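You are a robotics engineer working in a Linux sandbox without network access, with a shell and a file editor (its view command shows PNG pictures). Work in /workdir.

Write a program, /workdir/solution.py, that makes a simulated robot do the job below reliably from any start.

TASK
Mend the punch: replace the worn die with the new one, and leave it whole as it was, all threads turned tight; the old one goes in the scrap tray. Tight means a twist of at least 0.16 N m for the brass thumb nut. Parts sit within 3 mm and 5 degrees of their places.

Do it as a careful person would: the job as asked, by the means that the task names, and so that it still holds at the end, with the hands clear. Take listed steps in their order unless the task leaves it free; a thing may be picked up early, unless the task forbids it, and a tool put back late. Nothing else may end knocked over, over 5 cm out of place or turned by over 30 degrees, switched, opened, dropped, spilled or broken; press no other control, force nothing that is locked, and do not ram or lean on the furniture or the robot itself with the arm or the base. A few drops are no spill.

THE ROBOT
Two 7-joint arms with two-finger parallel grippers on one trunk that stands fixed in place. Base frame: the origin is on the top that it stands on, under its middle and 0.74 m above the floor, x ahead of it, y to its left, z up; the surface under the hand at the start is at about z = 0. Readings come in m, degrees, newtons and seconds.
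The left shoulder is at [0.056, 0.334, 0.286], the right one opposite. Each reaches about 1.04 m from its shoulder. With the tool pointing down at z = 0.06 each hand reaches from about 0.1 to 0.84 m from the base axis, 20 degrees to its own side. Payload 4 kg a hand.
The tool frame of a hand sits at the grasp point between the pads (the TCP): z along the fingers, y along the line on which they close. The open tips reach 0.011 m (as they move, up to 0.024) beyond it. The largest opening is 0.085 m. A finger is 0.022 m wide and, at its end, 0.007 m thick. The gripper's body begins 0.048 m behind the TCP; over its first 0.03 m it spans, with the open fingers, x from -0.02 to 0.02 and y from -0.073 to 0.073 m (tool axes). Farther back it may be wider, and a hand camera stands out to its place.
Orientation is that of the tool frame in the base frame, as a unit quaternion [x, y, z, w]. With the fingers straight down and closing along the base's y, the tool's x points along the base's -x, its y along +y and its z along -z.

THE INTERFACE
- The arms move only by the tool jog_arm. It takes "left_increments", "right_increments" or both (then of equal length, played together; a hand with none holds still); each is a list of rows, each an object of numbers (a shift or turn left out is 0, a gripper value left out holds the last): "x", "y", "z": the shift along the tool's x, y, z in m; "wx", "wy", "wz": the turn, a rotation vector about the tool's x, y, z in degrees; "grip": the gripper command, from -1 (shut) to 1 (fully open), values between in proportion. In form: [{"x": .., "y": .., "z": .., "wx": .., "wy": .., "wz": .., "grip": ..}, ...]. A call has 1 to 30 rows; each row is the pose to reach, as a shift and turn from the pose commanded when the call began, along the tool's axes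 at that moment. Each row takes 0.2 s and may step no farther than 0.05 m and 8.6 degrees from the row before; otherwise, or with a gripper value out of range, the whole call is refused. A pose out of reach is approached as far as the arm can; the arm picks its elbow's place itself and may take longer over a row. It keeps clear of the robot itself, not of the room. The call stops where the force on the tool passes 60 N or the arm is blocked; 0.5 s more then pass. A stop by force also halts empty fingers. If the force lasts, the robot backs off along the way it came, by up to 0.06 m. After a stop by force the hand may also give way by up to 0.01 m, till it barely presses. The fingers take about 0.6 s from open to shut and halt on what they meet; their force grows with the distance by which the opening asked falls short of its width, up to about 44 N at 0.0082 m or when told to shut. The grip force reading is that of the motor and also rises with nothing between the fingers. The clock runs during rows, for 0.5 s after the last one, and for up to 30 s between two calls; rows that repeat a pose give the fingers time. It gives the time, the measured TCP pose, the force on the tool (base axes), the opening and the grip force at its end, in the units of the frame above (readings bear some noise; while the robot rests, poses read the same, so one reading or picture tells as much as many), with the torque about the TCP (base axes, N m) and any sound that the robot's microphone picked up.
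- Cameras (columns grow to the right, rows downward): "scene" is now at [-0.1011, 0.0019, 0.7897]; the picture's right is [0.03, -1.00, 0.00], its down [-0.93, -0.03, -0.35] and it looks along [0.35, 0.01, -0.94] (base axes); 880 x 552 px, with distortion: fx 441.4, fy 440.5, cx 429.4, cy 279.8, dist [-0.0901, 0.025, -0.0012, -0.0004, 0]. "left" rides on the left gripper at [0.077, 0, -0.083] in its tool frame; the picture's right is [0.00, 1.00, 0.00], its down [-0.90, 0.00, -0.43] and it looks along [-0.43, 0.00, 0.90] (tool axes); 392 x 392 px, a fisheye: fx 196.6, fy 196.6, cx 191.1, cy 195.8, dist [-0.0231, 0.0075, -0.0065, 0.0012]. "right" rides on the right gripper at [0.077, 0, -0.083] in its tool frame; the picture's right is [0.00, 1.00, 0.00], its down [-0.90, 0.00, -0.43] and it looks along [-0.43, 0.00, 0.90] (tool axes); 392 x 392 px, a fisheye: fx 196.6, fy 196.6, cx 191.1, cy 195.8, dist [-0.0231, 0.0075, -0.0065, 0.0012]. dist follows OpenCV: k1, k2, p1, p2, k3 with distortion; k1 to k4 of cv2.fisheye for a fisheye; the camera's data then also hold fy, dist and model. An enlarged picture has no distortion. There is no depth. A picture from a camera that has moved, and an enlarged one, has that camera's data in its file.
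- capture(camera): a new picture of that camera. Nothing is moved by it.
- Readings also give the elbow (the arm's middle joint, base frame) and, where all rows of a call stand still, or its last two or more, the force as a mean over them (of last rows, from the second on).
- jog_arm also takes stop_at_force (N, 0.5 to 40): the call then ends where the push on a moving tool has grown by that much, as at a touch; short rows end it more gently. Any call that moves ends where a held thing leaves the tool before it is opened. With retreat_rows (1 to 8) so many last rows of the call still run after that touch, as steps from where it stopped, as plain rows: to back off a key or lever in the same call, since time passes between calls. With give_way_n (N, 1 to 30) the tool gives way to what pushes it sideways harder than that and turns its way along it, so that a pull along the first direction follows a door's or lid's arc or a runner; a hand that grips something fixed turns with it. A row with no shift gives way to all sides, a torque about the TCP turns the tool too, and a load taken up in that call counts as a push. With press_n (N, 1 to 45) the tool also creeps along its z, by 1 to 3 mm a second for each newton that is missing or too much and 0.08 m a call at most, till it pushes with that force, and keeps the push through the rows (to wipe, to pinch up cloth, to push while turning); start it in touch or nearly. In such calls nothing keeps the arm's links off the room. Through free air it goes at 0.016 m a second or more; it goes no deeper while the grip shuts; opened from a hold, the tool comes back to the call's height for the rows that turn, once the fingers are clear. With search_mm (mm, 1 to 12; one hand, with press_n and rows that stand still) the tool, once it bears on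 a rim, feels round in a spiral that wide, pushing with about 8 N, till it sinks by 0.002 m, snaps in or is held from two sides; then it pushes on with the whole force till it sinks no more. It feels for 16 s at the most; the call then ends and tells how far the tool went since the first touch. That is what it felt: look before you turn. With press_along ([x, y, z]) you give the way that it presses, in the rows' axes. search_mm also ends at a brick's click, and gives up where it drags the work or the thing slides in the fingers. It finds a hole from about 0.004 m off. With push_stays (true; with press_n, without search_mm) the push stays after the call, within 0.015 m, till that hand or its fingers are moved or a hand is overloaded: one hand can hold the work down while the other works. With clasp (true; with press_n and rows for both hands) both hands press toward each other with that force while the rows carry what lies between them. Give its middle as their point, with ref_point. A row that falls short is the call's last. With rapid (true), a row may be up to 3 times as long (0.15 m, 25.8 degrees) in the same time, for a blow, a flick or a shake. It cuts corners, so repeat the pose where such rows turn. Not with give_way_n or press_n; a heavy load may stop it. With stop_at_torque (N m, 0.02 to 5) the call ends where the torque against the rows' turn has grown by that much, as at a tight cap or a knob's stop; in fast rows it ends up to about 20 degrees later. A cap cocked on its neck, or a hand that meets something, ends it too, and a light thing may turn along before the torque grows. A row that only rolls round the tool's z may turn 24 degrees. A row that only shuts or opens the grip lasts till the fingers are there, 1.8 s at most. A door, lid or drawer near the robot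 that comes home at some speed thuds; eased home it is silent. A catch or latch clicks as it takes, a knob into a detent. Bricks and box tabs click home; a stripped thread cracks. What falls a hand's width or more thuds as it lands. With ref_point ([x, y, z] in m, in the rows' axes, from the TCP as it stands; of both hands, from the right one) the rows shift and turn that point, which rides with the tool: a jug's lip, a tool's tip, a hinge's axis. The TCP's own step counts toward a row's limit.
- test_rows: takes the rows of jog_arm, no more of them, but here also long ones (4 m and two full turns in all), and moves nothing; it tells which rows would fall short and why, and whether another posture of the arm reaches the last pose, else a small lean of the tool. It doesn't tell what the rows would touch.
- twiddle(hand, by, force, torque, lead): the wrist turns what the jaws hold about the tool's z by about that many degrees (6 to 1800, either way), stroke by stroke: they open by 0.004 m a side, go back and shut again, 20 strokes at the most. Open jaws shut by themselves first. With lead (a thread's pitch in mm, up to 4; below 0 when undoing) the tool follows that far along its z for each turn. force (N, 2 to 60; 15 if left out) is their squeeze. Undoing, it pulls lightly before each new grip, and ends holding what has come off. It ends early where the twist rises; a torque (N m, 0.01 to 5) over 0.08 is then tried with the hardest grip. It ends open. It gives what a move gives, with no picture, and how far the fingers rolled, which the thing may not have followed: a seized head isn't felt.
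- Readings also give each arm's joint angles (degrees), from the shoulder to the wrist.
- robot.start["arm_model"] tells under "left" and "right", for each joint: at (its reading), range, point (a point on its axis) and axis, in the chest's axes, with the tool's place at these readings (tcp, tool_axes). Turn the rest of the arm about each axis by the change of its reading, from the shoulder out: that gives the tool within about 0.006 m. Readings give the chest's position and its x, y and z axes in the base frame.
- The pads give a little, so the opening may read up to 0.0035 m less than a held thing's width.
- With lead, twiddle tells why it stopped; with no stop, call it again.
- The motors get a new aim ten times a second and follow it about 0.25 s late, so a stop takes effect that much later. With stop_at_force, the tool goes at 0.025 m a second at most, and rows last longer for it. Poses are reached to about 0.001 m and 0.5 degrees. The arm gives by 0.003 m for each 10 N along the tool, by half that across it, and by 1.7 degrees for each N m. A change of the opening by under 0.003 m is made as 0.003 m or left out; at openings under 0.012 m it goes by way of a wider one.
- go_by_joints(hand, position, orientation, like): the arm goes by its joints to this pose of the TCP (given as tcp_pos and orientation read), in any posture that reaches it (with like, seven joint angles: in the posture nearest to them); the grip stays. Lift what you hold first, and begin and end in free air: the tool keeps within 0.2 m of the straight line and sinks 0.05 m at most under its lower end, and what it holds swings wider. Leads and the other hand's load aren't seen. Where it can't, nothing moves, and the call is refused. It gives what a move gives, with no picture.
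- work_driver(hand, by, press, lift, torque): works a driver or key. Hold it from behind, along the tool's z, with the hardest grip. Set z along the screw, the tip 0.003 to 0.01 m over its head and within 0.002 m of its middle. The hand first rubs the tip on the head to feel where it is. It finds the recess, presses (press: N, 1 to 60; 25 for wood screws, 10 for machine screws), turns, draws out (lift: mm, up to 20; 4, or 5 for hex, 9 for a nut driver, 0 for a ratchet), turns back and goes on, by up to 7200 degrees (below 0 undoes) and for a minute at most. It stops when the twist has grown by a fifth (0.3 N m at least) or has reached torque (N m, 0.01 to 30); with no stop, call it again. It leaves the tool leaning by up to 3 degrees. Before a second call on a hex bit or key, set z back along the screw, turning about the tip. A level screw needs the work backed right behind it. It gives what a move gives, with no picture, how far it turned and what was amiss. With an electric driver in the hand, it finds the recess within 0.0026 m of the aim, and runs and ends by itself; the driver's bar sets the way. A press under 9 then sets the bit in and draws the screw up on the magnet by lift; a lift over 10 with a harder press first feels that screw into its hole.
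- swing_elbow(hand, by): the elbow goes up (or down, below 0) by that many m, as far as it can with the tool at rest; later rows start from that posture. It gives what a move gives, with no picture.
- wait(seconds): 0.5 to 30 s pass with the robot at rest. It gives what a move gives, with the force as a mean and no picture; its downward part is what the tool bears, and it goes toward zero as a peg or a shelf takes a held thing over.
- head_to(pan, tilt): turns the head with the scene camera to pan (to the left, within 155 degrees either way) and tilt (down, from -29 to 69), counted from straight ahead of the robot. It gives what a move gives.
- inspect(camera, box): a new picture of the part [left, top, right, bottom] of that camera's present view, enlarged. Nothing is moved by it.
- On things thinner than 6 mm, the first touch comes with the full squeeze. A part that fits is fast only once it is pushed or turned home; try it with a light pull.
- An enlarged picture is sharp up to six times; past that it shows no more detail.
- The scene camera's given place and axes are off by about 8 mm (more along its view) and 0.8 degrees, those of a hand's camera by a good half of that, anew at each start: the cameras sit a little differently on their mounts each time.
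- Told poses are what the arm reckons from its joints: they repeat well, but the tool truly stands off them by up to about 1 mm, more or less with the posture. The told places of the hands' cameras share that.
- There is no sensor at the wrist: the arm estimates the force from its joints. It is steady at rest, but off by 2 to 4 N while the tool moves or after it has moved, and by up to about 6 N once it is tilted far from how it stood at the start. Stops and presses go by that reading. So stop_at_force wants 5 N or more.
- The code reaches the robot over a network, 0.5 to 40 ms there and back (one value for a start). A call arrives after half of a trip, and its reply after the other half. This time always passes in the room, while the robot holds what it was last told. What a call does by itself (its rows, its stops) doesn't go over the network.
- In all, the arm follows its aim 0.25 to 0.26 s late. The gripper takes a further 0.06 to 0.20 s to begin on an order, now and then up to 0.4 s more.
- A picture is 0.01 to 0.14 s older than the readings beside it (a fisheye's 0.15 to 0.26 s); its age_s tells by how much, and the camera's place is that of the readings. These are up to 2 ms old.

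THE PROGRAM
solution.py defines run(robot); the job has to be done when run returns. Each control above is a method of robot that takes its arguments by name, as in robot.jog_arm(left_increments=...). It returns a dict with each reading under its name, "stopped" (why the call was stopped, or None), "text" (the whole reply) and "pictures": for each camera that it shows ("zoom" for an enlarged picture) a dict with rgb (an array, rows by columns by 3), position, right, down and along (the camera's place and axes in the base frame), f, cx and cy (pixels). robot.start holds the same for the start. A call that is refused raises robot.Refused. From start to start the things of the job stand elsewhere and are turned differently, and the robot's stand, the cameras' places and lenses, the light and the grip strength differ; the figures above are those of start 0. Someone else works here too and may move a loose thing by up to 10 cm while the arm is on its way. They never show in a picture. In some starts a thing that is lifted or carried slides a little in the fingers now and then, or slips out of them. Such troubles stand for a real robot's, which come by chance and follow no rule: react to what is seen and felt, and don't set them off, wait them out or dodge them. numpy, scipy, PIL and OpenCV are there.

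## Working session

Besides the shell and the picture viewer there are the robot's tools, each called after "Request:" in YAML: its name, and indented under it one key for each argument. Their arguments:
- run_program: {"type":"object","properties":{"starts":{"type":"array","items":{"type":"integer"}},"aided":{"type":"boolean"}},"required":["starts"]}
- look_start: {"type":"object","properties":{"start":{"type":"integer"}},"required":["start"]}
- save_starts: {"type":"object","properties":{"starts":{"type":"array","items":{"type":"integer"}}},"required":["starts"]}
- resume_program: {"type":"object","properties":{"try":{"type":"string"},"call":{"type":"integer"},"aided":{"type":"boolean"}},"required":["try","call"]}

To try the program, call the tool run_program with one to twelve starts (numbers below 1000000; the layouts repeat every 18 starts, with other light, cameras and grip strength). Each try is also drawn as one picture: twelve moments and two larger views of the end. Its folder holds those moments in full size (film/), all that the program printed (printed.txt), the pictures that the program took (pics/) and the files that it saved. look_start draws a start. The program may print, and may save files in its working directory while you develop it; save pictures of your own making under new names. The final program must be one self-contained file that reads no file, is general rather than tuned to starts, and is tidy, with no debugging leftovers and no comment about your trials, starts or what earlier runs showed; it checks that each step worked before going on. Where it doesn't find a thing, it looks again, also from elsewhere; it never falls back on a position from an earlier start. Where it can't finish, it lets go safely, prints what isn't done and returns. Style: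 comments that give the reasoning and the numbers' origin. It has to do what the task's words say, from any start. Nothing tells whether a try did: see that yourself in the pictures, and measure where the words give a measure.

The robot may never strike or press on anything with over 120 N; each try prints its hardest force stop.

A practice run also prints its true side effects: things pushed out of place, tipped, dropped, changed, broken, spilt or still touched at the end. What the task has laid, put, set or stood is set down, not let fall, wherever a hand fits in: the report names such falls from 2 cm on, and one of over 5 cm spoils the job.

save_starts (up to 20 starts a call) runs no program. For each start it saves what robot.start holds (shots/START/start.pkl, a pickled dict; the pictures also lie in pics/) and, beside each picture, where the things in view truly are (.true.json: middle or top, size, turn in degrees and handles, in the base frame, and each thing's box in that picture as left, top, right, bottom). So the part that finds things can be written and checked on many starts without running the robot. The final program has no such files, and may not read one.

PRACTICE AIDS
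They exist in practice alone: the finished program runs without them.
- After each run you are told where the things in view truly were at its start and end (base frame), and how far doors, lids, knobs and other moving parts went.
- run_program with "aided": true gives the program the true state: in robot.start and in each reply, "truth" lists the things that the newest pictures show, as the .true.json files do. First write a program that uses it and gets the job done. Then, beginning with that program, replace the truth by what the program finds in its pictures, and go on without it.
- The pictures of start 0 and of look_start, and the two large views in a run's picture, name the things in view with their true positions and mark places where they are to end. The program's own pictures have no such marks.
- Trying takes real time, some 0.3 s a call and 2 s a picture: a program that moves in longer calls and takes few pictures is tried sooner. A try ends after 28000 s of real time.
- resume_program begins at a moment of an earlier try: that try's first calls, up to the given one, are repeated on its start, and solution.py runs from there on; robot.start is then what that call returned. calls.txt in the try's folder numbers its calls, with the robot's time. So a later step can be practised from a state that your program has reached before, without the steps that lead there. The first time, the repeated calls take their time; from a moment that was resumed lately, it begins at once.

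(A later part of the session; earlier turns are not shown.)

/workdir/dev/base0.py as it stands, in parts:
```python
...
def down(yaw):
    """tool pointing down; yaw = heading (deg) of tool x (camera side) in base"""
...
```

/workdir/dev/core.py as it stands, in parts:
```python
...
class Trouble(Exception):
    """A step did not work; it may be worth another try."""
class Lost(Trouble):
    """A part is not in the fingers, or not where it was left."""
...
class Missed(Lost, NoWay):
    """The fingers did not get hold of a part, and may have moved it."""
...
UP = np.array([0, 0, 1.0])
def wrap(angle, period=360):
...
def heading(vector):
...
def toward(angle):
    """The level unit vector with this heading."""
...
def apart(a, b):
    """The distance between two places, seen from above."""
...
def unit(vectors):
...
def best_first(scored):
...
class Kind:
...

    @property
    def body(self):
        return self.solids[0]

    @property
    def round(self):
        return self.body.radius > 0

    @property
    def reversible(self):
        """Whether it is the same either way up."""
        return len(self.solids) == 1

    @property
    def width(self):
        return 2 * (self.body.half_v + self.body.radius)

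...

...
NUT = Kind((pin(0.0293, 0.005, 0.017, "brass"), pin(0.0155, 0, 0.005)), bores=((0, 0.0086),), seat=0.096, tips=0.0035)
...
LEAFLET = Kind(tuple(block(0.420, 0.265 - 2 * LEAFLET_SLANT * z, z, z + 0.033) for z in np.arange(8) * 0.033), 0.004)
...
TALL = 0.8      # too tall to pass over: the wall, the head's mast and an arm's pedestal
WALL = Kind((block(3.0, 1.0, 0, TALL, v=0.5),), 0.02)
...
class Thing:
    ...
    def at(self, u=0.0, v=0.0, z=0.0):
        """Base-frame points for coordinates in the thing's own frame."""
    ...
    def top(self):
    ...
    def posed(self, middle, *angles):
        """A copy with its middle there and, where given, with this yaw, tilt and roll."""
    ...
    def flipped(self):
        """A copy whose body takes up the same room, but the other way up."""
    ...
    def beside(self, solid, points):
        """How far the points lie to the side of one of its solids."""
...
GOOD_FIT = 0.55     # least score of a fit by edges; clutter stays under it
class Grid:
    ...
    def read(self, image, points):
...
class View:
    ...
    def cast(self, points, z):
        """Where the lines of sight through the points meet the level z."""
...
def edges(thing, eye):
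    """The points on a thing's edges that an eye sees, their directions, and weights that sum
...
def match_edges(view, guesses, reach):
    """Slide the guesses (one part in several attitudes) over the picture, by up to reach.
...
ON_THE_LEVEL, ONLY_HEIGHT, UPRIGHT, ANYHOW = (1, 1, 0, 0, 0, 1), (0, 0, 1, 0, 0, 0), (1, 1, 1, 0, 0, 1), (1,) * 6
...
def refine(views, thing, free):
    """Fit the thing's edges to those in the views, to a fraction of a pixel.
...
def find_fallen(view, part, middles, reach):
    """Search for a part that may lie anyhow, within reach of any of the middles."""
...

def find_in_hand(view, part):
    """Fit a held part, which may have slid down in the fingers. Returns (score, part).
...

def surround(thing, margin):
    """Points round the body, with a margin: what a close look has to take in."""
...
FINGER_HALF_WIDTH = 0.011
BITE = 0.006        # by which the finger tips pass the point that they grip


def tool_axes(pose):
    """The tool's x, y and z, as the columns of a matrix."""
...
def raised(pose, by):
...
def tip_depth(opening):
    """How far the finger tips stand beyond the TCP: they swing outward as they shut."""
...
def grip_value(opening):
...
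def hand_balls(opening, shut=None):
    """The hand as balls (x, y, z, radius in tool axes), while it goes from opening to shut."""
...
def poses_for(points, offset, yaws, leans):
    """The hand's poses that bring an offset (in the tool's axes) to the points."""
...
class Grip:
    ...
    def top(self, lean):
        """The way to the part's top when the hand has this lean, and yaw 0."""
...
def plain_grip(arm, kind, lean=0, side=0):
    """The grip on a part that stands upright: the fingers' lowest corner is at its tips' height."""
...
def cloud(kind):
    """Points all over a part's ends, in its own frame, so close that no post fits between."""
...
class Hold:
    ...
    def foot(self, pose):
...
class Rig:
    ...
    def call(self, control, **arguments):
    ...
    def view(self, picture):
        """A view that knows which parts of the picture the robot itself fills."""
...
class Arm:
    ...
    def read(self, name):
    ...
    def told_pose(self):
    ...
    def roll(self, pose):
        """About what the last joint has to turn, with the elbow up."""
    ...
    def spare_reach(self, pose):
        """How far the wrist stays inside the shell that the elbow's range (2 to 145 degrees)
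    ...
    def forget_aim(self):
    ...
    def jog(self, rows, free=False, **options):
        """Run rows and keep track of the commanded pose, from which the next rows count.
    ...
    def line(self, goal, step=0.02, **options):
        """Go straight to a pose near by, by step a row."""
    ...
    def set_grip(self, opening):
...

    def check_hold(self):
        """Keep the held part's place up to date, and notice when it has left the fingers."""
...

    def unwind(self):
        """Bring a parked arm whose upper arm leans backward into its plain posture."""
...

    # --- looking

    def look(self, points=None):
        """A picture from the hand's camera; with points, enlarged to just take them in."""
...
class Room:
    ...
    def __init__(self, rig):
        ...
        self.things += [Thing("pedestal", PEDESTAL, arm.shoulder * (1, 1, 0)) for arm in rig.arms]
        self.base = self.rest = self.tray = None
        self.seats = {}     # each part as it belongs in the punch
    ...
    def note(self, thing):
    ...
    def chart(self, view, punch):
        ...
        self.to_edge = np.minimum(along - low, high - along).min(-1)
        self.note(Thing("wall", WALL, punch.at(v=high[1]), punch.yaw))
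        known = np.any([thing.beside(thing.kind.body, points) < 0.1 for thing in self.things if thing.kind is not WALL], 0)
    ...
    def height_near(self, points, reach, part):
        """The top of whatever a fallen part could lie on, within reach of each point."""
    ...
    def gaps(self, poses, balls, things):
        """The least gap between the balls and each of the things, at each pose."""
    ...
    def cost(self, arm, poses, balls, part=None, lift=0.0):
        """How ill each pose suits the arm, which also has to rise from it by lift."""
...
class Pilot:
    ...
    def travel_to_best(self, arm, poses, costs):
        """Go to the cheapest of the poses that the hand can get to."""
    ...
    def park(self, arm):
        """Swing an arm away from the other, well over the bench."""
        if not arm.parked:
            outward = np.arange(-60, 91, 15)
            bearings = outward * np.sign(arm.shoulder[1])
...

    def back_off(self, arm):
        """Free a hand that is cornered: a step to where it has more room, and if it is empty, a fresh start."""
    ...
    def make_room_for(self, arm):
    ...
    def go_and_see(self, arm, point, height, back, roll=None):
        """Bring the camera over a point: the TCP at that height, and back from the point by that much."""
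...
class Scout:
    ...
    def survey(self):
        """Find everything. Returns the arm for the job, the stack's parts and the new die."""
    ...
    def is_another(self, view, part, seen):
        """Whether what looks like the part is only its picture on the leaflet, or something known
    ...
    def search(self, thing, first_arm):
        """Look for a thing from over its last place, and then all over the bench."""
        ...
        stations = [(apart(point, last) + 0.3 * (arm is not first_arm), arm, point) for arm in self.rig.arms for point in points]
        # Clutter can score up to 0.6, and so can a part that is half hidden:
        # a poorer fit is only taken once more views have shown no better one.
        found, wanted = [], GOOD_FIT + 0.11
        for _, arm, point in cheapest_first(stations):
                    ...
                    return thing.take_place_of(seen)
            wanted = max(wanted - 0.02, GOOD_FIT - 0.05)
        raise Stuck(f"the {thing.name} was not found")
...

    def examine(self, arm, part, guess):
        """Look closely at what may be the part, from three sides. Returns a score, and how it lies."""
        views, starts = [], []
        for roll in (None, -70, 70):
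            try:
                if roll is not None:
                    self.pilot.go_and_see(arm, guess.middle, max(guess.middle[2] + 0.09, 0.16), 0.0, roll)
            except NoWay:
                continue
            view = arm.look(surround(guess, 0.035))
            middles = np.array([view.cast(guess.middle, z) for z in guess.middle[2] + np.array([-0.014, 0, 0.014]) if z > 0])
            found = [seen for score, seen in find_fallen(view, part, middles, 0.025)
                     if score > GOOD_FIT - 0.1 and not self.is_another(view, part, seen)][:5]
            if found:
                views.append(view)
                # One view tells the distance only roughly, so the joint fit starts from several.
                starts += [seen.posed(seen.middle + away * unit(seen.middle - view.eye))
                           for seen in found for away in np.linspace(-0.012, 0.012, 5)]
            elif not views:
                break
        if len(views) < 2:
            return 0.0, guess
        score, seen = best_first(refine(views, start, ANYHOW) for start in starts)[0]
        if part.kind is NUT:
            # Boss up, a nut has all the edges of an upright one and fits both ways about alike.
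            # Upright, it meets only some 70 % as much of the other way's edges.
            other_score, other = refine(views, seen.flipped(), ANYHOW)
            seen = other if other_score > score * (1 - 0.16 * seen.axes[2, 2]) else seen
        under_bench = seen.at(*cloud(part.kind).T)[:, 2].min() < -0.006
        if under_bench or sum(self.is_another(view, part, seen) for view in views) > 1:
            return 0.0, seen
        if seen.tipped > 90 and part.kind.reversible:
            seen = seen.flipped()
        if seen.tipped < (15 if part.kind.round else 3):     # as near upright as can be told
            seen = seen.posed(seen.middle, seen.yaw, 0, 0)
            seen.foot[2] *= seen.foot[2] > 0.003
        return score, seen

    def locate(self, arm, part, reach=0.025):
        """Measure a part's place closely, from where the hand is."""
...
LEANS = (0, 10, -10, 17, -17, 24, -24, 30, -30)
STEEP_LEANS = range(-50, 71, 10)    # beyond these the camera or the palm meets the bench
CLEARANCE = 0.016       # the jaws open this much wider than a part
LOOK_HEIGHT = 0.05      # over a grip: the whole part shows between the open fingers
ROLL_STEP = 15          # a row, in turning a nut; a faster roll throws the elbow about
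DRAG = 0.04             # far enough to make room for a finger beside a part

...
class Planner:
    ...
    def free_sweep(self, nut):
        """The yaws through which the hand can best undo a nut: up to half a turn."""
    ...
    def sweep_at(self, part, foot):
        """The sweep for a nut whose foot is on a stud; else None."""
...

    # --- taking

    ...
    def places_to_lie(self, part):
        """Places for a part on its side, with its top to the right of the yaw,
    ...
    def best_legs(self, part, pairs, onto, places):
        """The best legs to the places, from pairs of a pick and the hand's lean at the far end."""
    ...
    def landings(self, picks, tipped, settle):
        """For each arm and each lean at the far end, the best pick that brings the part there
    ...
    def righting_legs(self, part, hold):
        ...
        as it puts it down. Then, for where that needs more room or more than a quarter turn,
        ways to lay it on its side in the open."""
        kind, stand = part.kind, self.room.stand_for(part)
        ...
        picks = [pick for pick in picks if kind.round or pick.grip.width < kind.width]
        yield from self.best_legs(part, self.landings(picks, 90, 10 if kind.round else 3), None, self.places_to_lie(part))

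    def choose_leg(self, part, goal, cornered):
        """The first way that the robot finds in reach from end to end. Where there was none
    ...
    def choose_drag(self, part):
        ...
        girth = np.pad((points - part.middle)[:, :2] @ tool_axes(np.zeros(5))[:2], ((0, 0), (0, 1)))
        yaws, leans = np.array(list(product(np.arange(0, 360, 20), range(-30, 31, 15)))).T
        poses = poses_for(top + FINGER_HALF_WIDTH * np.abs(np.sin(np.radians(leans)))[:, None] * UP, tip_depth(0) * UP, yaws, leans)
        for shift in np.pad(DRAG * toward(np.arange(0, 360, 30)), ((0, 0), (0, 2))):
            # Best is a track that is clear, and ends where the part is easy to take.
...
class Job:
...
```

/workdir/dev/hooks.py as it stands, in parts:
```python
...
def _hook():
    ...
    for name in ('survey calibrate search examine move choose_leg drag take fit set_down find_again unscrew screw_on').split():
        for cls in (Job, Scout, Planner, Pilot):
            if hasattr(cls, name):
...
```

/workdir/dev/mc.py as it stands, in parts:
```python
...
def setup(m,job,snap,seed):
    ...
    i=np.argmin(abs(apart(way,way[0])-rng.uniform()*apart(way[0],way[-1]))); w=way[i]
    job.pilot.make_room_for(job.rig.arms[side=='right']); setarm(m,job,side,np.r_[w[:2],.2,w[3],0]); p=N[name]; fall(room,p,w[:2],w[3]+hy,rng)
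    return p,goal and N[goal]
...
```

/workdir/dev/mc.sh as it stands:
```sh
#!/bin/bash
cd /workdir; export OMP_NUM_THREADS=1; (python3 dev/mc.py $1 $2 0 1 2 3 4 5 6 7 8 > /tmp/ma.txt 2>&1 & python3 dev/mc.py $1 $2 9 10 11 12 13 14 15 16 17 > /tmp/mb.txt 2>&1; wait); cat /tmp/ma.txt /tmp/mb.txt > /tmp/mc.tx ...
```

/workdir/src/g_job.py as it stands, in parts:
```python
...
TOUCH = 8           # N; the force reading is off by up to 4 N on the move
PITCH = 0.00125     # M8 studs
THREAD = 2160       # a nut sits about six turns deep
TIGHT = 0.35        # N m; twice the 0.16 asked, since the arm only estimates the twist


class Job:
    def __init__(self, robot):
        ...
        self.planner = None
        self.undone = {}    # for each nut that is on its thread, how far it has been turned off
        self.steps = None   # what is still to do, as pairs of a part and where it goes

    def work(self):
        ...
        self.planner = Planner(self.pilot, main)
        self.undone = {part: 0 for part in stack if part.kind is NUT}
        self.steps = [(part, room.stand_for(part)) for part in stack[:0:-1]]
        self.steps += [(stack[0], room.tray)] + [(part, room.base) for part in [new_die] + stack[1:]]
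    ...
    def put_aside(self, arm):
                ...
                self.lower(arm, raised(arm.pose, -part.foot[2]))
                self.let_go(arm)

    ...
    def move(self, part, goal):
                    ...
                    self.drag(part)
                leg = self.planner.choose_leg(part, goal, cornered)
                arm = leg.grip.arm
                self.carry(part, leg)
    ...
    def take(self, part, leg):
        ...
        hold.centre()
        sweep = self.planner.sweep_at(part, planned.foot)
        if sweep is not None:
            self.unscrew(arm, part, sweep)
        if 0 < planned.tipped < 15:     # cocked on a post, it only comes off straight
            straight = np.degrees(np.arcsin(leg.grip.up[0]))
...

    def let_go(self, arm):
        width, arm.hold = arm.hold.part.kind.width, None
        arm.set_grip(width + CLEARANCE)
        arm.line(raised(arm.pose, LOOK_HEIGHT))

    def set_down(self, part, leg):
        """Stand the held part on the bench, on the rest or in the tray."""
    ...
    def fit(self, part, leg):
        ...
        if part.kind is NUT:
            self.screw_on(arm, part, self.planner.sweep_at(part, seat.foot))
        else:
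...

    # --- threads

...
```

```bash
cd /workdir; grep -n "swing" runs/020_start62/calls.txt | cut -c1-100 | head; cp solution.py /tmp/sol_keep.py; cat > solution.py <<'E'
import numpy as np
def run(robot):
    s=robot.start
    print(s['right_joint angles'],s['right_tcp_pos'])
    try:
        r=robot.go_by_joints(hand='right',position=list(s['right_tcp_pos']),orientation=list(s['right_orientation']),like=[-90,13,0,100,0,65,0])
        print(r['right_joint angles'],r['right_tcp_pos'],r['stopped'],r['time_s']-s['time_s'],[l for l in r['text'].split('\n') if not l.startswith(('left','right','chest','head'))])
    except robot.Refused as e: print('refused',e)
E
cat > dev/exam2.py <<'E'
"""joint fits of all recorded examinations -> /tmp/ex_<run>.pkl"""
import sys; sys.path.insert(0,'/workdir/dev')
from exam import *
for run in sys.argv[1:]:
    out=[]
    for g in groups(run):
        if len(g)<2 or g[0]['kind'] in ('STRIPPER','NEW_DIE','HOLDER'): continue
        views=[];starts=[];single=[]
        for r in g:
            f=find_fallen(r['view'],r['thing'],*r['args']); single.append(f[0][0] if f else 0)
            f=[s for sc,s in f if sc>.45][:5]
            if f: views.append(r['view']); starts+=[s.posed(s.middle+a*unit(s.middle-r['view'].eye)) for s in f for a in np.linspace(-.012,.012,5)]
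        if len(views)<2: continue
        sc,s=best_first(refine(views,s,ANYHOW) for s in starts)[0]
        T=[t for r in g for t in r['pic']['truth'] if t['name']==TN[g[0]['kind']]]
        t=min(T,key=lambda t:np.linalg.norm(t['centre']-s.middle)) if T else dict(centre=np.ones(3),tilt=0)
        m=[max([0]+[x[0] for x in match_edges(r['view'],[s],.002)]) for r in g]
        out.append(dict(run=run,ns=[r['n'] for r in g],kind=g[0]['kind'],score=sc,single=single,m=m,pose=(s.foot,s.yaw,s.tilt,s.roll),d=np.linalg.norm(t['centre']-s.middle),tip=(s.tipped,t['tilt']),nv=len(views)))
    pickle.dump(out,open(f'/tmp/ex_{run}.pkl','wb'))
E
rm /tmp/ex_0*; export OMP_NUM_THREADS=1; (ls runs | grep "^020\|^019" | xargs -P2 -n1 python3 dev/exam2.py > /tmp/ex.log 2>&1 &)
```

```text
4:4 14.0 s swing_elbow
30:30 59.1 s swing_elbow
131:131 274.0 s swing_elbow
138:138 292.4 s swing_elbow
150:150 311.2 s swing_elbow
155:155 318.9 s swing_elbow
176:176 339.5 s swing_elbow
226:226 425.6 s swing_elbow
302:302 646.3 s swing_elbow
304:304 653.4 s swing_elbow
```

Request:
resume_program:
  try: "020_start62"
  call: 176
  aided: true

```text
start 62: the program ran to its end; ended at 357 s after 1 calls; force stops 0; side effects: none; picture: runs/021_start62/film.png
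truly, at the start (base frame, m): new die middle [0.259, 0.018, 0.01], turned -8.0 degrees; yellow stripper plate middle [0.17, 0.096, 0.042], turned -87.0 degrees; red urethane spring middle [0.168, 0.153, 0.063], turned -87.0 degrees; red urethane spring middle [0.173, 0.038, 0.063], turned -87.0 degrees; punch holder plate middle [0.17, 0.096, 0.082], turned -87.0 degrees; brass thumb nut middle [0.168, 0.153, 0.104], turned -87.0 degrees; brass thumb nut middle [0.173, 0.038, 0.104], turned -87.0 degrees; scrap tray top [0.245, -0.191, 0.005], turned -87.0 degrees; leaflet middle [0.46, 0.107, 0.133], turned -76.0 degrees; red scrap tray middle [0.245, -0.191, 0.016], turned -87.0 degrees; ear defenders middle [0.518, -0.427, 0.041], turned -77.0 degrees
truly, at the end (base frame, m): new die middle [0.274, 0.089, 0.01], turned -9.0 degrees; yellow stripper plate middle [0.17, 0.096, 0.042], turned -87.0 degrees; punch holder plate middle [0.17, 0.096, 0.082], turned -87.0 degrees; brass thumb nut middle [0.168, 0.153, 0.104], turned -87.0 degrees; brass thumb nut middle [0.387, -0.291, 0.015], turned -179.0 degrees; scrap tray top [0.245, -0.191, 0.005], turned -87.0 degrees
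[-120.9, 17.3, -40.0, 101.1, -167.6, -66.0, 166.9] [0.0596, -0.7092, 0.2524]
[-91.0, 13.1, -1.2, 102.1, 0.6, 64.8, -0.7] [0.0597, -0.7093, 0.2523] None 17.0 ['time_s: 356.5']
```

```bash
cd /workdir; cp /tmp/sol_keep.py solution.py; python3 - <<'E'
import glob,re,numpy as np
for run in sorted(glob.glob('runs/019_*')+glob.glob('runs/020_*')):
    L=open(run+'/log.txt').read().split('\n'); mv=[];F=[];on=None
    for l in L:
        g=re.search(r'find_by_edges pic \d+ (left|right) nut .* 0\.096 *\] moved mm \[(.*?)\]',l)
        if g: mv.append(round(float(np.linalg.norm(np.array(g[2].split(),float))),1))
        if '> unscrew' in l or '> screw_on' in l: on=[]; F.append(on)
        elif '> ' in l or 'SEE' in l: on=None
        g=re.search(r' F \[(.*?)\]',l)
        if g and on is not None: on.append(np.hypot(*np.array(g[1].split(),float)[:2]))
    print(run[14:],mv,[(len(f),int(max(f))) for f in F if f])
E
```

```text
36 [0.2, 0.6, 0.5, 0.1] [(29, 6), (29, 5), (29, 4), (27, 5)]
37 [1.0, 0.8] [(29, 4), (29, 4)]
38 [1.0] [(25, 4)]
39 [0.5, 0.2] [(25, 4), (25, 5)]
40 [0.3, 0.2] [(25, 4), (25, 5)]
41 [0.4, 0.5] [(25, 4), (29, 6)]
42 [0.4, 0.1] [(25, 3), (25, 3), (2, 1)]
46 [0.1, 0.2, 0.4, 0.3] [(25, 4), (29, 5), (29, 3), (27, 5)]
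49 [0.2, 0.6] [(29, 5), (29, 6)]
50 [0.3, 0.1] [(29, 6), (2, 1), (37, 5)]
52 [0.2, 0.3, 0.1, 0.6] [(29, 6), (29, 6), (29, 6), (29, 5)]
53 [0.5, 0.6] [(29, 3), (29, 4)]
54 [0.3, 0.2] [(29, 4), (29, 4)]
55 [1.0, 0.5, 1.0, 0.8] [(29, 5), (29, 5), (29, 4), (33, 4)]
56 [0.1] [(25, 5)]
57 [0.2, 0.2, 0.2, 0.3] [(25, 5), (25, 4), (2, 3), (29, 6), (29, 4)]
58 [0.5, 0.7, 0.4, 0.6] [(25, 4), (33, 11), (29, 3), (29, 4)]
59 [0.9, 0.4, 0.7, 0.8] [(25, 6), (29, 4), (29, 5), (27, 5)]
62 [0.4, 0.5] [(29, 6), (71, 33)]
63 [0.6, 0.2, 0.5, 0.5] [(29, 5), (29, 5), (29, 5), (29, 4)]
66 [0.8, 0.1, 0.4, 0.3] [(25, 4), (25, 3), (29, 3), (29, 4)]
67 [1.1, 1.0, 1.4, 0.6] [(29, 4), (29, 5), (29, 3), (29, 4)]
68 [0.2, 0.1, 0.4, 0.2] [(29, 3), (37, 6), (37, 3), (27, 4)]
71 [0.4, 0.4, 0.0, 0.1] [(29, 3), (29, 4), (30, 5), (29, 4)]
```

```bash
cd /workdir; export OMP_NUM_THREADS=1; python3 - <<'E'
import sys; sys.path.insert(0,'dev')
from mc import *
m,job,S=snaps(3)
p,goal=setup(m,job,S[8],303080)
leg=job.planner.choose_leg(p,goal,1); print(leg.pick,leg.put)
settle(p,leg); setarm(m,job,'left',raised(leg.put,.05)); arm=job.rig.arms[0]; room=job.room
for z in (.05,.17):
    setarm(m,job,'left',raised(leg.put,z))
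    tall=[t for t in room.things if t.kind.height>=TALL]
    print(arm.pose,arm.spare_reach(arm.pose),arm.roll(arm.pose),room.gaps(arm.pose,hand_balls(.05),tall))
    try: job.pilot.park(arm); print('parked',arm.pose)
    except NoWay as e: print(e)
for n in (0,1,5,7,15,17):
    m=Mock(n); job=Job(m); job.scout.survey(); room=job.room
    for arm in job.rig.arms:
        job.pilot.park(arm); T=[t for t in room.things if t.kind in (WALL,LEAFLET)]
        print(n,arm.side,arm.pose,[round(float(t.beside(t.kind.body,arm.pose)),2) for t in T],end='; ')
    print()
E
```

```text
[  0.012  -0.204   0.032 121.601 -20.   ] [ -0.041  -0.492   0.024 300.     60.   ]
[ -0.041  -0.492   0.074 -60.     60.   ] 0.0975908470315282 37.014885095794625 [0.176 0.525 0.034 0.48 ]
the left hand cannot get where it is needed
[ -0.041  -0.492   0.194 -60.     60.   ] 0.09714029944540359 37.014885095794625 [0.176 0.525 0.034 0.48 ]
the left hand cannot get where it is needed
0 left [ 0.06  0.71  0.25 90.   -0.  ] [0.4, 0.5]; 0 right [  0.06  -0.71   0.25 270.    -0.  ] [0.72, 0.55]; 
1 left [ 0.158  0.697  0.25  75.     0.   ] [0.5, 0.42]; 1 right [  0.06  -0.71   0.25 -90.    -0.  ] [0.61, 0.5]; 
5 left [  0.25    0.001   0.25  -60.     -0.   ] [0.02, 0.25]; 5 right [  0.06  -0.71   0.25 270.     0.  ] [0.6, 0.78]; 
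7 left [ 0.06  0.71  0.25 90.    0.  ] [0.49, 0.37]; 7 right [  0.06  -0.71   0.25 -90.     0.  ] [0.64, 0.61]; 
15 left [ 0.06  0.71  0.25 90.    0.  ] [0.78, 0.37]; 15 right [  0.06  -0.71   0.25 270.     0.  ] [0.38, 0.67]; 
17 left [ 0.06  0.71  0.25 90.   -0.  ] [0.57, 0.34]; 17 right [  0.06  -0.71   0.25 -90.     0.  ] [0.59, 0.7]; 
```

```bash
cd /workdir; python3 - <<'E'
import sys; sys.path.insert(0,'dev')
from patch import *
between('c_arm','''    def unwind(self):''','''    # --- looking''','''    @property
    def twisted(self):
        """Whether the upper arm leans backward or the wrist has flipped: then joints soon run to their ends."""
        joints = self.read("joint angles")
        return joints[1] < 0 or abs(joints[2]) > 100 or joints[5] < 0

    def unwind(self):
        """Bring a parked arm into its plain posture: elbow up, and all in one upright plane."""
        place, axes = self.aim
        outward = heading(place - self.shoulder) * np.sign(self.shoulder[1])
        self.rig.call("go_by_joints", hand=self.side, position=place.tolist(),
                      orientation=Rotation.from_matrix(axes).as_quat().tolist(),
                      like=[float(-outward), 13, 0, 100, 0, 65, 0])
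        self.forget_aim()

''')
between('d_room','''        if not arm.parked:
            outward''','''    def back_off''','''        if arm.parked:
            return
        outward = np.arange(-75, 91, 15)
        bearings = outward * np.sign(arm.shoulder[1])
        poses = poses_for(arm.shoulder * (1, 1, 0) + 0.38 * toward(bearings), 0.25 * UP, bearings, 0)
        costs = self.room.cost(arm, poses, hand_balls(arm.opening)) - outward / 30
        self.travel_to_best(arm, poses, costs)
        with suppress(NoWay):
            if arm.twisted:     # unwinding swings the hand by up to 0.2 m: go over the leaflet, and off the wall
                to_wall = self.room.wall.beside(WALL.body, poses)
                self.travel_to_best(arm, raised(poses, 0.1), np.where(to_wall > 0.3, costs, np.inf))
                arm.unwind()
        arm.parked = True

''')
sub('d_room','''        self.note(Thing("wall"''','''        self.wall = self.note(Thing("wall"''')
sub('d_room','self.base = self.rest = self.tray = None','self.wall = self.base = self.rest = self.tray = None')
sub('f_plan','STEEP_LEANS = range(-50, 71, 10)    #','STEEP_LEANS = range(-50, 61, 10)    #')
sub('f_plan','''        poses = poses_for(top + FINGER_HALF_WIDTH * np.abs(np.sin(np.radians(leans)))[:, None] * UP, tip_depth(0) * UP, yaws, leans)
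''','''        poses = poses_for(top, tip_depth(0) * UP, yaws, leans)
        poses[:, :3] += FINGER_HALF_WIDTH * np.sign(leans)[:, None] * tool_axes(poses)[..., 0]      # the tips' lower corner
''')
sub('f_plan','range(-30, 31, 15)))).T','range(-45, 46, 15)))).T')
sub('f_plan','''        ways to lay it on its side in the open."""''','''        ways to lay it on its side in the open, or at least to bring it there upside down."""''')
sub('f_plan','''        yield from self.best_legs(part, self.landings(picks, 90, 10 if kind.round else 3), None, self.places_to_lie(part))
''','''        for tipped in (90, 180) if kind is NUT else (90,):
            yield from self.best_legs(part, self.landings(picks, tipped, 10 if kind.round else 3), None, self.places_to_lie(part))
''')
E
grep -n "sweep" src/*.py | grep -v "^src/g_job" | cut -c1-170; grep -h " J" runs/020_*/log.txt | python3 -c "
import sys,re,numpy as np
J=np.array([list(map(int,re.search(r' J(\S+)',l)[1].split(','))) for l in sys.stdin if ' jog_a' in l and re.search(r' [lr] 3  p',l)])
print(len(J),(J[:,1]<0).sum(),(abs(J[:,2])>100).sum(),(J[:,5]<0).sum())"; ls /tmp/ex_0* | wc -l
```

```text
src/f_plan.py:44:        self.sweeps = [(seat.foot, self.free_sweep(nut)) for nut, seat in self.room.seats.items() if nut.kind is NUT]
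src/f_plan.py:46:    def free_sweep(self, nut):
src/f_plan.py:52:        for _, sweep in cheapest_first((costs[span].mean() - len(yaws[span]) / 2, yaws[span]) for span in spans):
src/f_plan.py:53:            return sweep
src/f_plan.py:56:    def sweep_at(self, part, foot):
src/f_plan.py:57:        """The sweep for a nut whose foot is on a stud; else None."""
src/f_plan.py:58:        for stud, sweep in self.sweeps:
src/f_plan.py:60:                return sweep
src/f_plan.py:67:        yaws, sweep = np.arange(0, 360, 15) if part.kind.round else [part.yaw + grip.side], self.sweep_at(part, part.foot)
src/f_plan.py:68:        poses = poses_for(part.middle, grip.middle, yaws if sweep is None else sweep[:1], grip.lean)
src/f_plan.py:113:        top, sweep = grip.top(lean), self.sweep_at(part, places[0, :3]) if len(places) == 1 else None
src/f_plan.py:115:        yaws = places[:, 3:4] + sides if sweep is None else sweep[None, -1:]
290 1 13 26
24
```

```bash
cd /workdir; python3 - <<'E'
import pickle,glob,collections,numpy as np
R=[r for f in glob.glob('/tmp/ex_0*') for r in pickle.load(open(f,'rb'))]
for r in R: r['true']=r['d']<.012 or (r['d']>.5 ) or (r['run'],r['ns'][0])==('019_start50',116); r['c']=(r['score']+np.mean(r['m']))/2
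def show(r): print(r['kind'][:4],r['run'][9:],r['ns'][0],'j%.2f'%r['score'],'s',np.round(r['single'],2),'m',np.round(r['m'],2),'c%.2f'%r['c'],'z%.3f'%r['pose'][0][2],r['tip'][0],'d%.0f'%(1000*r['d']))
print(sum(r['true'] for r in R),len(R))
for r in sorted([r for r in R if r['true']],key=lambda r:r['c'])[:8]: show(r)
print()
for r in sorted([r for r in R if not r['true']],key=lambda r:-r['c'])[:14]: show(r)
E
```

```text
133 167
SPRI 37 384 j0.60 s [0.75 0.3  0.56] m [0.71 0.28 0.47] c0.54 z0.017 93 d2
NUT 63 603 j0.80 s [0.81 0.66 0.74] m [0.83 0.54 0.66] c0.74 z0.012 62 d3
NUT 36 192 j0.80 s [0.89 0.87 0.55] m [0.79 0.73 0.53] c0.74 z0.016 90 d2
NUT 62 165 j0.66 s [0.96 0.95 0.96] m [0.93 0.93 0.6 ] c0.74 z-0.002 5 d4
NUT 36 270 j0.79 s [0.87 0.83 0.72] m [0.79 0.68 0.62] c0.74 z0.015 90 d2
NUT 67 218 j0.58 s [0.95 0.94 0.96] m [0.91 0.92 0.92] c0.75 z0.001 3 d3
NUT 54 718 j0.61 s [0.88 0.88 0.85] m [0.87 0.91 0.9 ] c0.75 z-0.005 3 d3
NUT 63 656 j0.82 s [0.62 0.85 0.79] m [0.59 0.78 0.73] c0.76 z0.016 90 d3

NUT 38 86 j0.60 s [0.72 0.71 0.68] m [0.77 0.82 0.72] c0.68 z0.006 11 d226
NUT 54 905 j0.80 s [0.76 0.   0.76] m [0.75 0.   0.68] c0.64 z0.119 117 d192
NUT 63 784 j0.76 s [0.78 0.73 0.  ] m [0.72 0.78 0.  ] c0.63 z0.090 117 d118
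NUT 54 858 j0.77 s [0.74 0.   0.77] m [0.75 0.   0.63] c0.62 z0.108 115 d181
NUT 63 646 j0.49 s [0.79 0.77 0.81] m [0.73 0.71 0.56] c0.58 z0.019 45 d177
NUT 54 807 j0.69 s [0.75 0.   0.7 ] m [0.71 0.   0.65] c0.57 z0.080 113 d155
NUT 54 1007 j0.71 s [0.64 0.   0.66] m [0.62 0.   0.52] c0.54 z0.071 113 d213
NUT 54 947 j0.64 s [0.75 0.   0.68] m [0.72 0.   0.46] c0.52 z0.124 50 d245
NUT 54 897 j0.63 s [0.71 0.   0.67] m [0.67 0.   0.46] c0.51 z0.122 52 d239
NUT 67 207 j0.44 s [0.54 0.62 0.66] m [0.47 0.5  0.65] c0.49 z0.038 81 d186
NUT 54 850 j0.56 s [0.71 0.   0.63] m [0.69 0.   0.49] c0.47 z0.121 56 d230
NUT 54 775 j0.56 s [0.48 0.61 0.44] m [0.52 0.62 0.  ] c0.47 z0.062 110 d157
NUT 54 976 j0.41 s [0.58 0.59 0.58] m [0.62 0.3  0.67] c0.47 z0.015 75 d228
NUT 54 732 j0.62 s [0.68 0.4  0.7 ] m [0.25 0.   0.65] c0.46 z0.115 117 d193
```

```bash
cd /workdir; python3 - <<'E'
import sys; sys.path.insert(0,'dev')
from patch import *
between('e_scout','''    def examine(self''','''    def locate''','''    def examine(self, arm, part, guess):
        """Look closely at what may be the part, from three sides. Returns a score, and how it lies."""
        views, telling, starts = [], [], []
        for roll in (None, -70, 70):
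            try:
                if roll is not None:
                    self.pilot.go_and_see(arm, guess.middle, max(guess.middle[2] + 0.09, 0.16), 0.0, roll)
            except NoWay:
                continue
            views.append(view := arm.look(surround(guess, 0.035)))
            middles = np.array([view.cast(guess.middle, z) for z in guess.middle[2] + np.array([-0.014, 0, 0.014]) if z > 0])
            found = [seen for score, seen in find_fallen(view, part, middles, 0.025)
                     if score > GOOD_FIT - 0.1 and not self.is_another(view, part, seen)][:5]
            if found:
                telling.append(view)
                # One view tells the distance only roughly, so the joint fit starts from several.
                starts += [seen.posed(seen.middle + away * unit(seen.middle - view.eye))
                           for seen in found for away in np.linspace(-0.012, 0.012, 5)]
            elif not telling:
                break
        if len(telling) < 2:
            return 0.0, guess
        met, seen = best_first(refine(telling, start, ANYHOW) for start in starts)[0]
        if part.kind is NUT:
            # Boss up, a nut has all the edges of an upright one and fits both ways about alike.
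            # Upright, it meets only some 70 % as much of the other way's edges.
            other_met, other = refine(telling, seen.flipped(), ANYHOW)
            seen = other if other_met > met * (1 - 0.16 * seen.axes[2, 2]) else seen
        lowest = seen.at(*cloud(part.kind).T)[:, 2].min()
        if lowest < -0.006 or sum(self.is_another(view, part, seen) for view in views) > 1:
            return 0.0, seen
        # A false find shows in only some of the views, and often hangs in the air.
        matched = np.mean([max([0] + [score for score, _ in match_edges(view, [seen], 0.002)]) for view in views])
        hanging = lowest > self.room.height_near(seen.middle, part.kind.extent, part) + 0.008
        return (met + matched) / 2 - 0.15 * hanging, evened(seen)

''')
sub('e_scout','''        # Clutter can score up to 0.6, and so can a part that is half hidden:
        # a poorer fit is only taken once more views have shown no better one.
        found, wanted = [], GOOD_FIT + 0.11''','''        # A part in plain view scores over 0.7. One that is half hidden scores no more than
        # clutter can, so a poorer fit is only taken once more views have shown no better one.
        found, wanted = [], 0.7''')
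sub('e_scout','wanted - 0.02, GOOD_FIT - 0.05','wanted - 0.015, GOOD_FIT - 0.05')
sub('b_vision','''def find_in_hand(''','''def evened(seen):
    """A fitted part, made upright and put on the bench where it is as nearly so as can be told."""
    if seen.tipped > 90 and seen.kind.reversible:
        seen = seen.flipped()
    if seen.tipped < (15 if seen.kind.round else 3):
        seen = seen.posed(seen.middle, seen.yaw, 0, 0)
        seen.foot[2] *= seen.foot[2] > 0.003
    return seen


def find_in_hand(''')
# threads
s=open('src/g_job.py').read()
a,b=s.index('    # --- threads'),s.index('def run(robot)')
s=s[:a].rstrip('\n')+'\n\n\n'+s[b:]
s=s.replace('''PITCH = 0.00125     # M8 studs
THREAD = 2160       # a nut sits about six turns deep
TIGHT = 0.35        # N m; twice the 0.16 asked, since the arm only estimates the twist
''','').replace('''        self.undone = {}    # for each nut that is on its thread, how far it has been turned off
''','').replace('''        self.undone = {part: 0 for part in stack if part.kind is NUT}
''','').replace('''    def let_go(self, arm):
        width, arm.hold = arm.hold.part.kind.width, None
        arm.set_grip(width + CLEARANCE)
        arm.line(raised(arm.pose, LOOK_HEIGHT))

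''','').replace('self.let_go(arm)','arm.let_go()').replace('''        sweep = self.planner.sweep_at(part, planned.foot)
        if sweep is not None:
            self.unscrew(arm, part, sweep)
''','''        if thread := self.planner.thread_at(part, planned.foot):
            thread.unscrew()
''').replace('self.screw_on(arm, part, self.planner.sweep_at(part, seat.foot))','self.planner.thread_at(part, seat.foot).screw_on()')
s=s.replace('''                leg = self.planner.choose_leg(part, goal, cornered)
''','''                if arm.twisted and not arm.hold:
                    self.pilot.park(arm)
                leg = self.planner.choose_leg(part, goal, cornered)
''')
open('src/g_job.py','w').write(s)
open('src/ee_thread.py','w').write('''

# ------------------------------------------------------------------------- turning nuts

PITCH = 0.00125     # M8 studs
THREAD = 2160       # a nut sits about six turns deep
TIGHT = 0.35        # N m; twice the 0.16 asked, since the arm only estimates the twist
ROLL_STEP = 15      # a row; a faster roll throws the elbow about


class Thread:
    """A stud, and how the hand turns the nut that it grips there: in strokes through a sweep of yaws."""

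    def __init__(self, arm, seat, sweep):
        self.arm, self.seat, self.sweep = arm, seat, sweep
        self.undone = 0     # how far its nut has been turned off
        self.axis = None    # where the hand stood over it at the first stroke

    def in_sweep(self, pose):
        return self.sweep.mean() + wrap(pose[3] - self.sweep.mean())

    def roll_rows(self, yaw, place):
        """Rows that roll the hand to a yaw within the sweep, and bring it to that place."""
        pose = self.arm.pose
        change = np.r_[(place - pose[:3]) @ tool_axes(pose), self.in_sweep(pose) - yaw]
        shares = np.linspace(0, 1, int(abs(change[3]) / (ROLL_STEP + 0.5)) + 2)[1:]
        return [dict(zip(("x", "y", "z", "wz"), (t * change).tolist())) for t in shares]

    def regrip(self, yaw):
        """Open, roll back and grip the nut again, at the height to which it has come."""
        middle = self.seat.middle + min(self.undone, THREAD) / 360 * PITCH * UP
        height = poses_for(middle, plain_grip(self.arm, NUT).middle, yaw, 0)[2]
        rows = self.roll_rows(yaw, np.r_[self.axis, height])
        self.arm.jog([{"grip": grip_value(NUT.width + 0.009)}] + rows + [rows[-1] | {"grip": -1}])
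        self.arm.check_hold()

    def stroke(self, yaw, push=0.0, **options):
        """Turn the nut to a yaw, following its thread. Returns whether it got there."""
        arm, before = self.arm, self.in_sweep(self.arm.told_pose)
        done = arm.jog(self.roll_rows(yaw, arm.pose[:3] + ((yaw - before) / 360 * PITCH - push) * UP), **options)
        self.undone += self.in_sweep(arm.told_pose) - before
        arm.check_hold()
        return done

    def unscrew(self):
        """Turn the nut till a light pull brings it away."""
        arm, self.axis = self.arm, self.arm.pose[:2]
        for count in range(2 * THREAD // np.ptp(self.sweep)):
            if self.undone > THREAD - 45:
                # Where the thread still holds, the hand stays put and the arm pulls with 15 N.
                before = arm.told_pose[2]
                arm.jog([{"z": -0.003}] + [{"z": -0.006}] * 2)
                arm.check_hold()
                if arm.told_pose[2] - before > 0.004:
                    return
                arm.jog([{"z": 0.003}, {"z": 0.006}])
            if count:
                self.regrip(self.sweep[0])
            self.stroke(self.sweep[-1])
        arm.let_go()
        raise Missed(f"the {self.seat.name} does not come off")

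    def screw_on(self):
        """Run the nut, which rests on the stud, down and turn it tight."""
        arm, self.axis = self.arm, self.arm.pose[:2]
        self.undone, stops = THREAD, 0
        # The first stroke presses by 1.5 mm (5 N), so that the thread takes.
        running = self.stroke(self.sweep[0], 0.0015, stop_at_torque=0.4)
        while self.undone > (-360 if running else 360):
            stops = 0 if running else stops + 1
            if stops == 2:
                self.unscrew()
                raise Trouble(f"the {self.seat.name} binds on its thread")
            self.regrip(self.sweep[-1])
            running = self.stroke(self.sweep[0], stop_at_torque=0.4)
        # A fast stop lets the nut spring back, so the last turn is a slow one.
        self.undone = 0
        self.regrip(self.sweep.mean())
        for torque in (TIGHT, TIGHT, 0.75 * TIGHT):     # weak fingers may slip before the full twist
            reply = arm.rig.call("twiddle", hand=arm.side, by=90, lead=1000 * PITCH, torque=torque)
            arm.forget_aim()
            if "rose to the torque" in (reply["stopped"] or ""):
                return arm.let_go()
        arm.let_go()
        raise Lost(f"the {self.seat.name} does not get tight")
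''')
sub('f_plan','''CLEARANCE = 0.016       # the jaws open this much wider than a part
LOOK_HEIGHT = 0.05      # over a grip: the whole part shows between the open fingers
ROLL_STEP = 15          # a row, in turning a nut; a faster roll throws the elbow about
''','')
sub('c_arm','''BITE = 0.006        # by which the finger tips pass the point that they grip
''','''BITE = 0.006            # by which the finger tips pass the point that they grip
CLEARANCE = 0.016       # the jaws open this much wider than a part
LOOK_HEIGHT = 0.05      # over a grip: the whole part shows between the open fingers
''')
sub('c_arm','''    def check_hold(self):''','''    def let_go(self):
        width, self.hold = self.hold.part.kind.width, None
        self.set_grip(width + CLEARANCE)
        self.line(raised(self.pose, LOOK_HEIGHT))

    def check_hold(self):''')
sub('f_plan','''        self.sweeps = [(seat.foot, self.free_sweep(nut)) for nut, seat in self.room.seats.items() if nut.kind is NUT]''',
'''        self.threads = [Thread(main, seat, self.free_sweep(seat)) for seat in self.room.seats.values() if seat.kind is NUT]''')
between('f_plan','''    def sweep_at(''','''    # --- taking''','''    def thread_at(self, part, foot):
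        """For a nut whose foot is on a stud, that stud's thread; else None."""
        for thread in self.threads if part.kind is NUT else ():
            if abs(foot[2] - NUT.seat) < 0.011 and apart(foot, thread.seat.foot) < 0.004:
                return thread
        return None

''')
sub('f_plan','''        yaws, sweep = np.arange(0, 360, 15) if part.kind.round else [part.yaw + grip.side], self.sweep_at(part, part.foot)
        poses = poses_for(part.middle, grip.middle, yaws if sweep is None else sweep[:1], grip.lean)''','''        yaws = np.arange(0, 360, 15) if part.kind.round else [part.yaw + grip.side]
        if thread := self.thread_at(part, part.foot):
            yaws = thread.sweep[:1]
        poses = poses_for(part.middle, grip.middle, yaws, grip.lean)''')
sub('f_plan','''        top, sweep = grip.top(lean), self.sweep_at(part, places[0, :3]) if len(places) == 1 else None
''','''        top = grip.top(lean)
''')
sub('f_plan','''        yaws = places[:, 3:4] + sides if sweep is None else sweep[None, -1:]
''','''        yaws = places[:, 3:4] + sides
        if len(places) == 1 and (thread := self.thread_at(part, places[0, :3])):
            yaws = thread.sweep[None, -1:]
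''')
sub('dev/hooks.py','for cls in (Job, Scout, Planner, Pilot):','for cls in (Job, Scout, Planner, Pilot, Thread):')
sub('dev/mc.py',"job.pilot.make_room_for(job.rig.arms[side=='right']);","setarm(m,job,'left' if side=='right' else 'right',np.array([.3,.55*(1 if side=='right' else -1),.25,0,0])); job.rig.arms[side!='right'].parked=True;")
E
cat dev/build.sh; dev/build.sh hooks stage; grep -n "^# -----" solution.py; export OMP_NUM_THREADS=1; python3 dev/mock.py 0 & python3 dev/mock.py 5; wait
```

```text
#!/bin/bash
# build.sh [hooks]
cd /workdir; cat src/[a-z]_*.py > dev/core.py
if [ -n "$1" ]; then cat dev/core.py $(for h in "$@"; do echo dev/$h.py; done) > solution.py; else cp dev/core.py solution.py; fi
87:# ------------------------------------------------------------------------- things
244:# ------------------------------------------------------------------------- seeing
629:# ------------------------------------------------------------------------- arms
984:# ------------------------------------------------------------------------- the room
1237:# ------------------------------------------------------------------------- finding things
1487:# ------------------------------------------------------------------------- choosing how to carry a part
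1729:# ------------------------------------------------------------------------- the job
05Traceback (most recent call last):
  File "/workdir/dev/mock.py", line 100, in <module>
    try: run(m)
         ~~~^^^
  File "/workdir/dev/core.py", line 1956, in run
    job.work()
    ~~~~~~~~^^
  File "/workdir/dev/core.py", line 1753, in work
    self.planner = Planner(self.pilot, main)
                   ~~~~~~~^^^^^^^^^^^^^^^^^^
  File "/workdir/dev/core.py", line 1525, in __init__
    self.threads = [Thread(main, seat, self.free_sweep(seat)) for seat in self.room.seats.values() if seat.kind is NUT]
                    ^^^^^^
NameError: name 'Thread' is not defined
Traceback (most recent call last):
  File "/workdir/dev/mock.py", line 100, in <module>
    try: run(m)
         ~~~^^^
  File "/workdir/dev/core.py", line 1956, in run
    job.work()
    ~~~~~~~~^^
  File "/workdir/dev/core.py", line 1753, in work
    self.planner = Planner(self.pilot, main)
                   ~~~~~~~^^^^^^^^^^^^^^^^^^
  File "/workdir/dev/core.py", line 1525, in __init__
    self.threads = [Thread(main, seat, self.free_sweep(seat)) for seat in self.room.seats.values() if seat.kind is NUT]
                    ^^^^^^
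NameError: name 'Thread' is not defined
```

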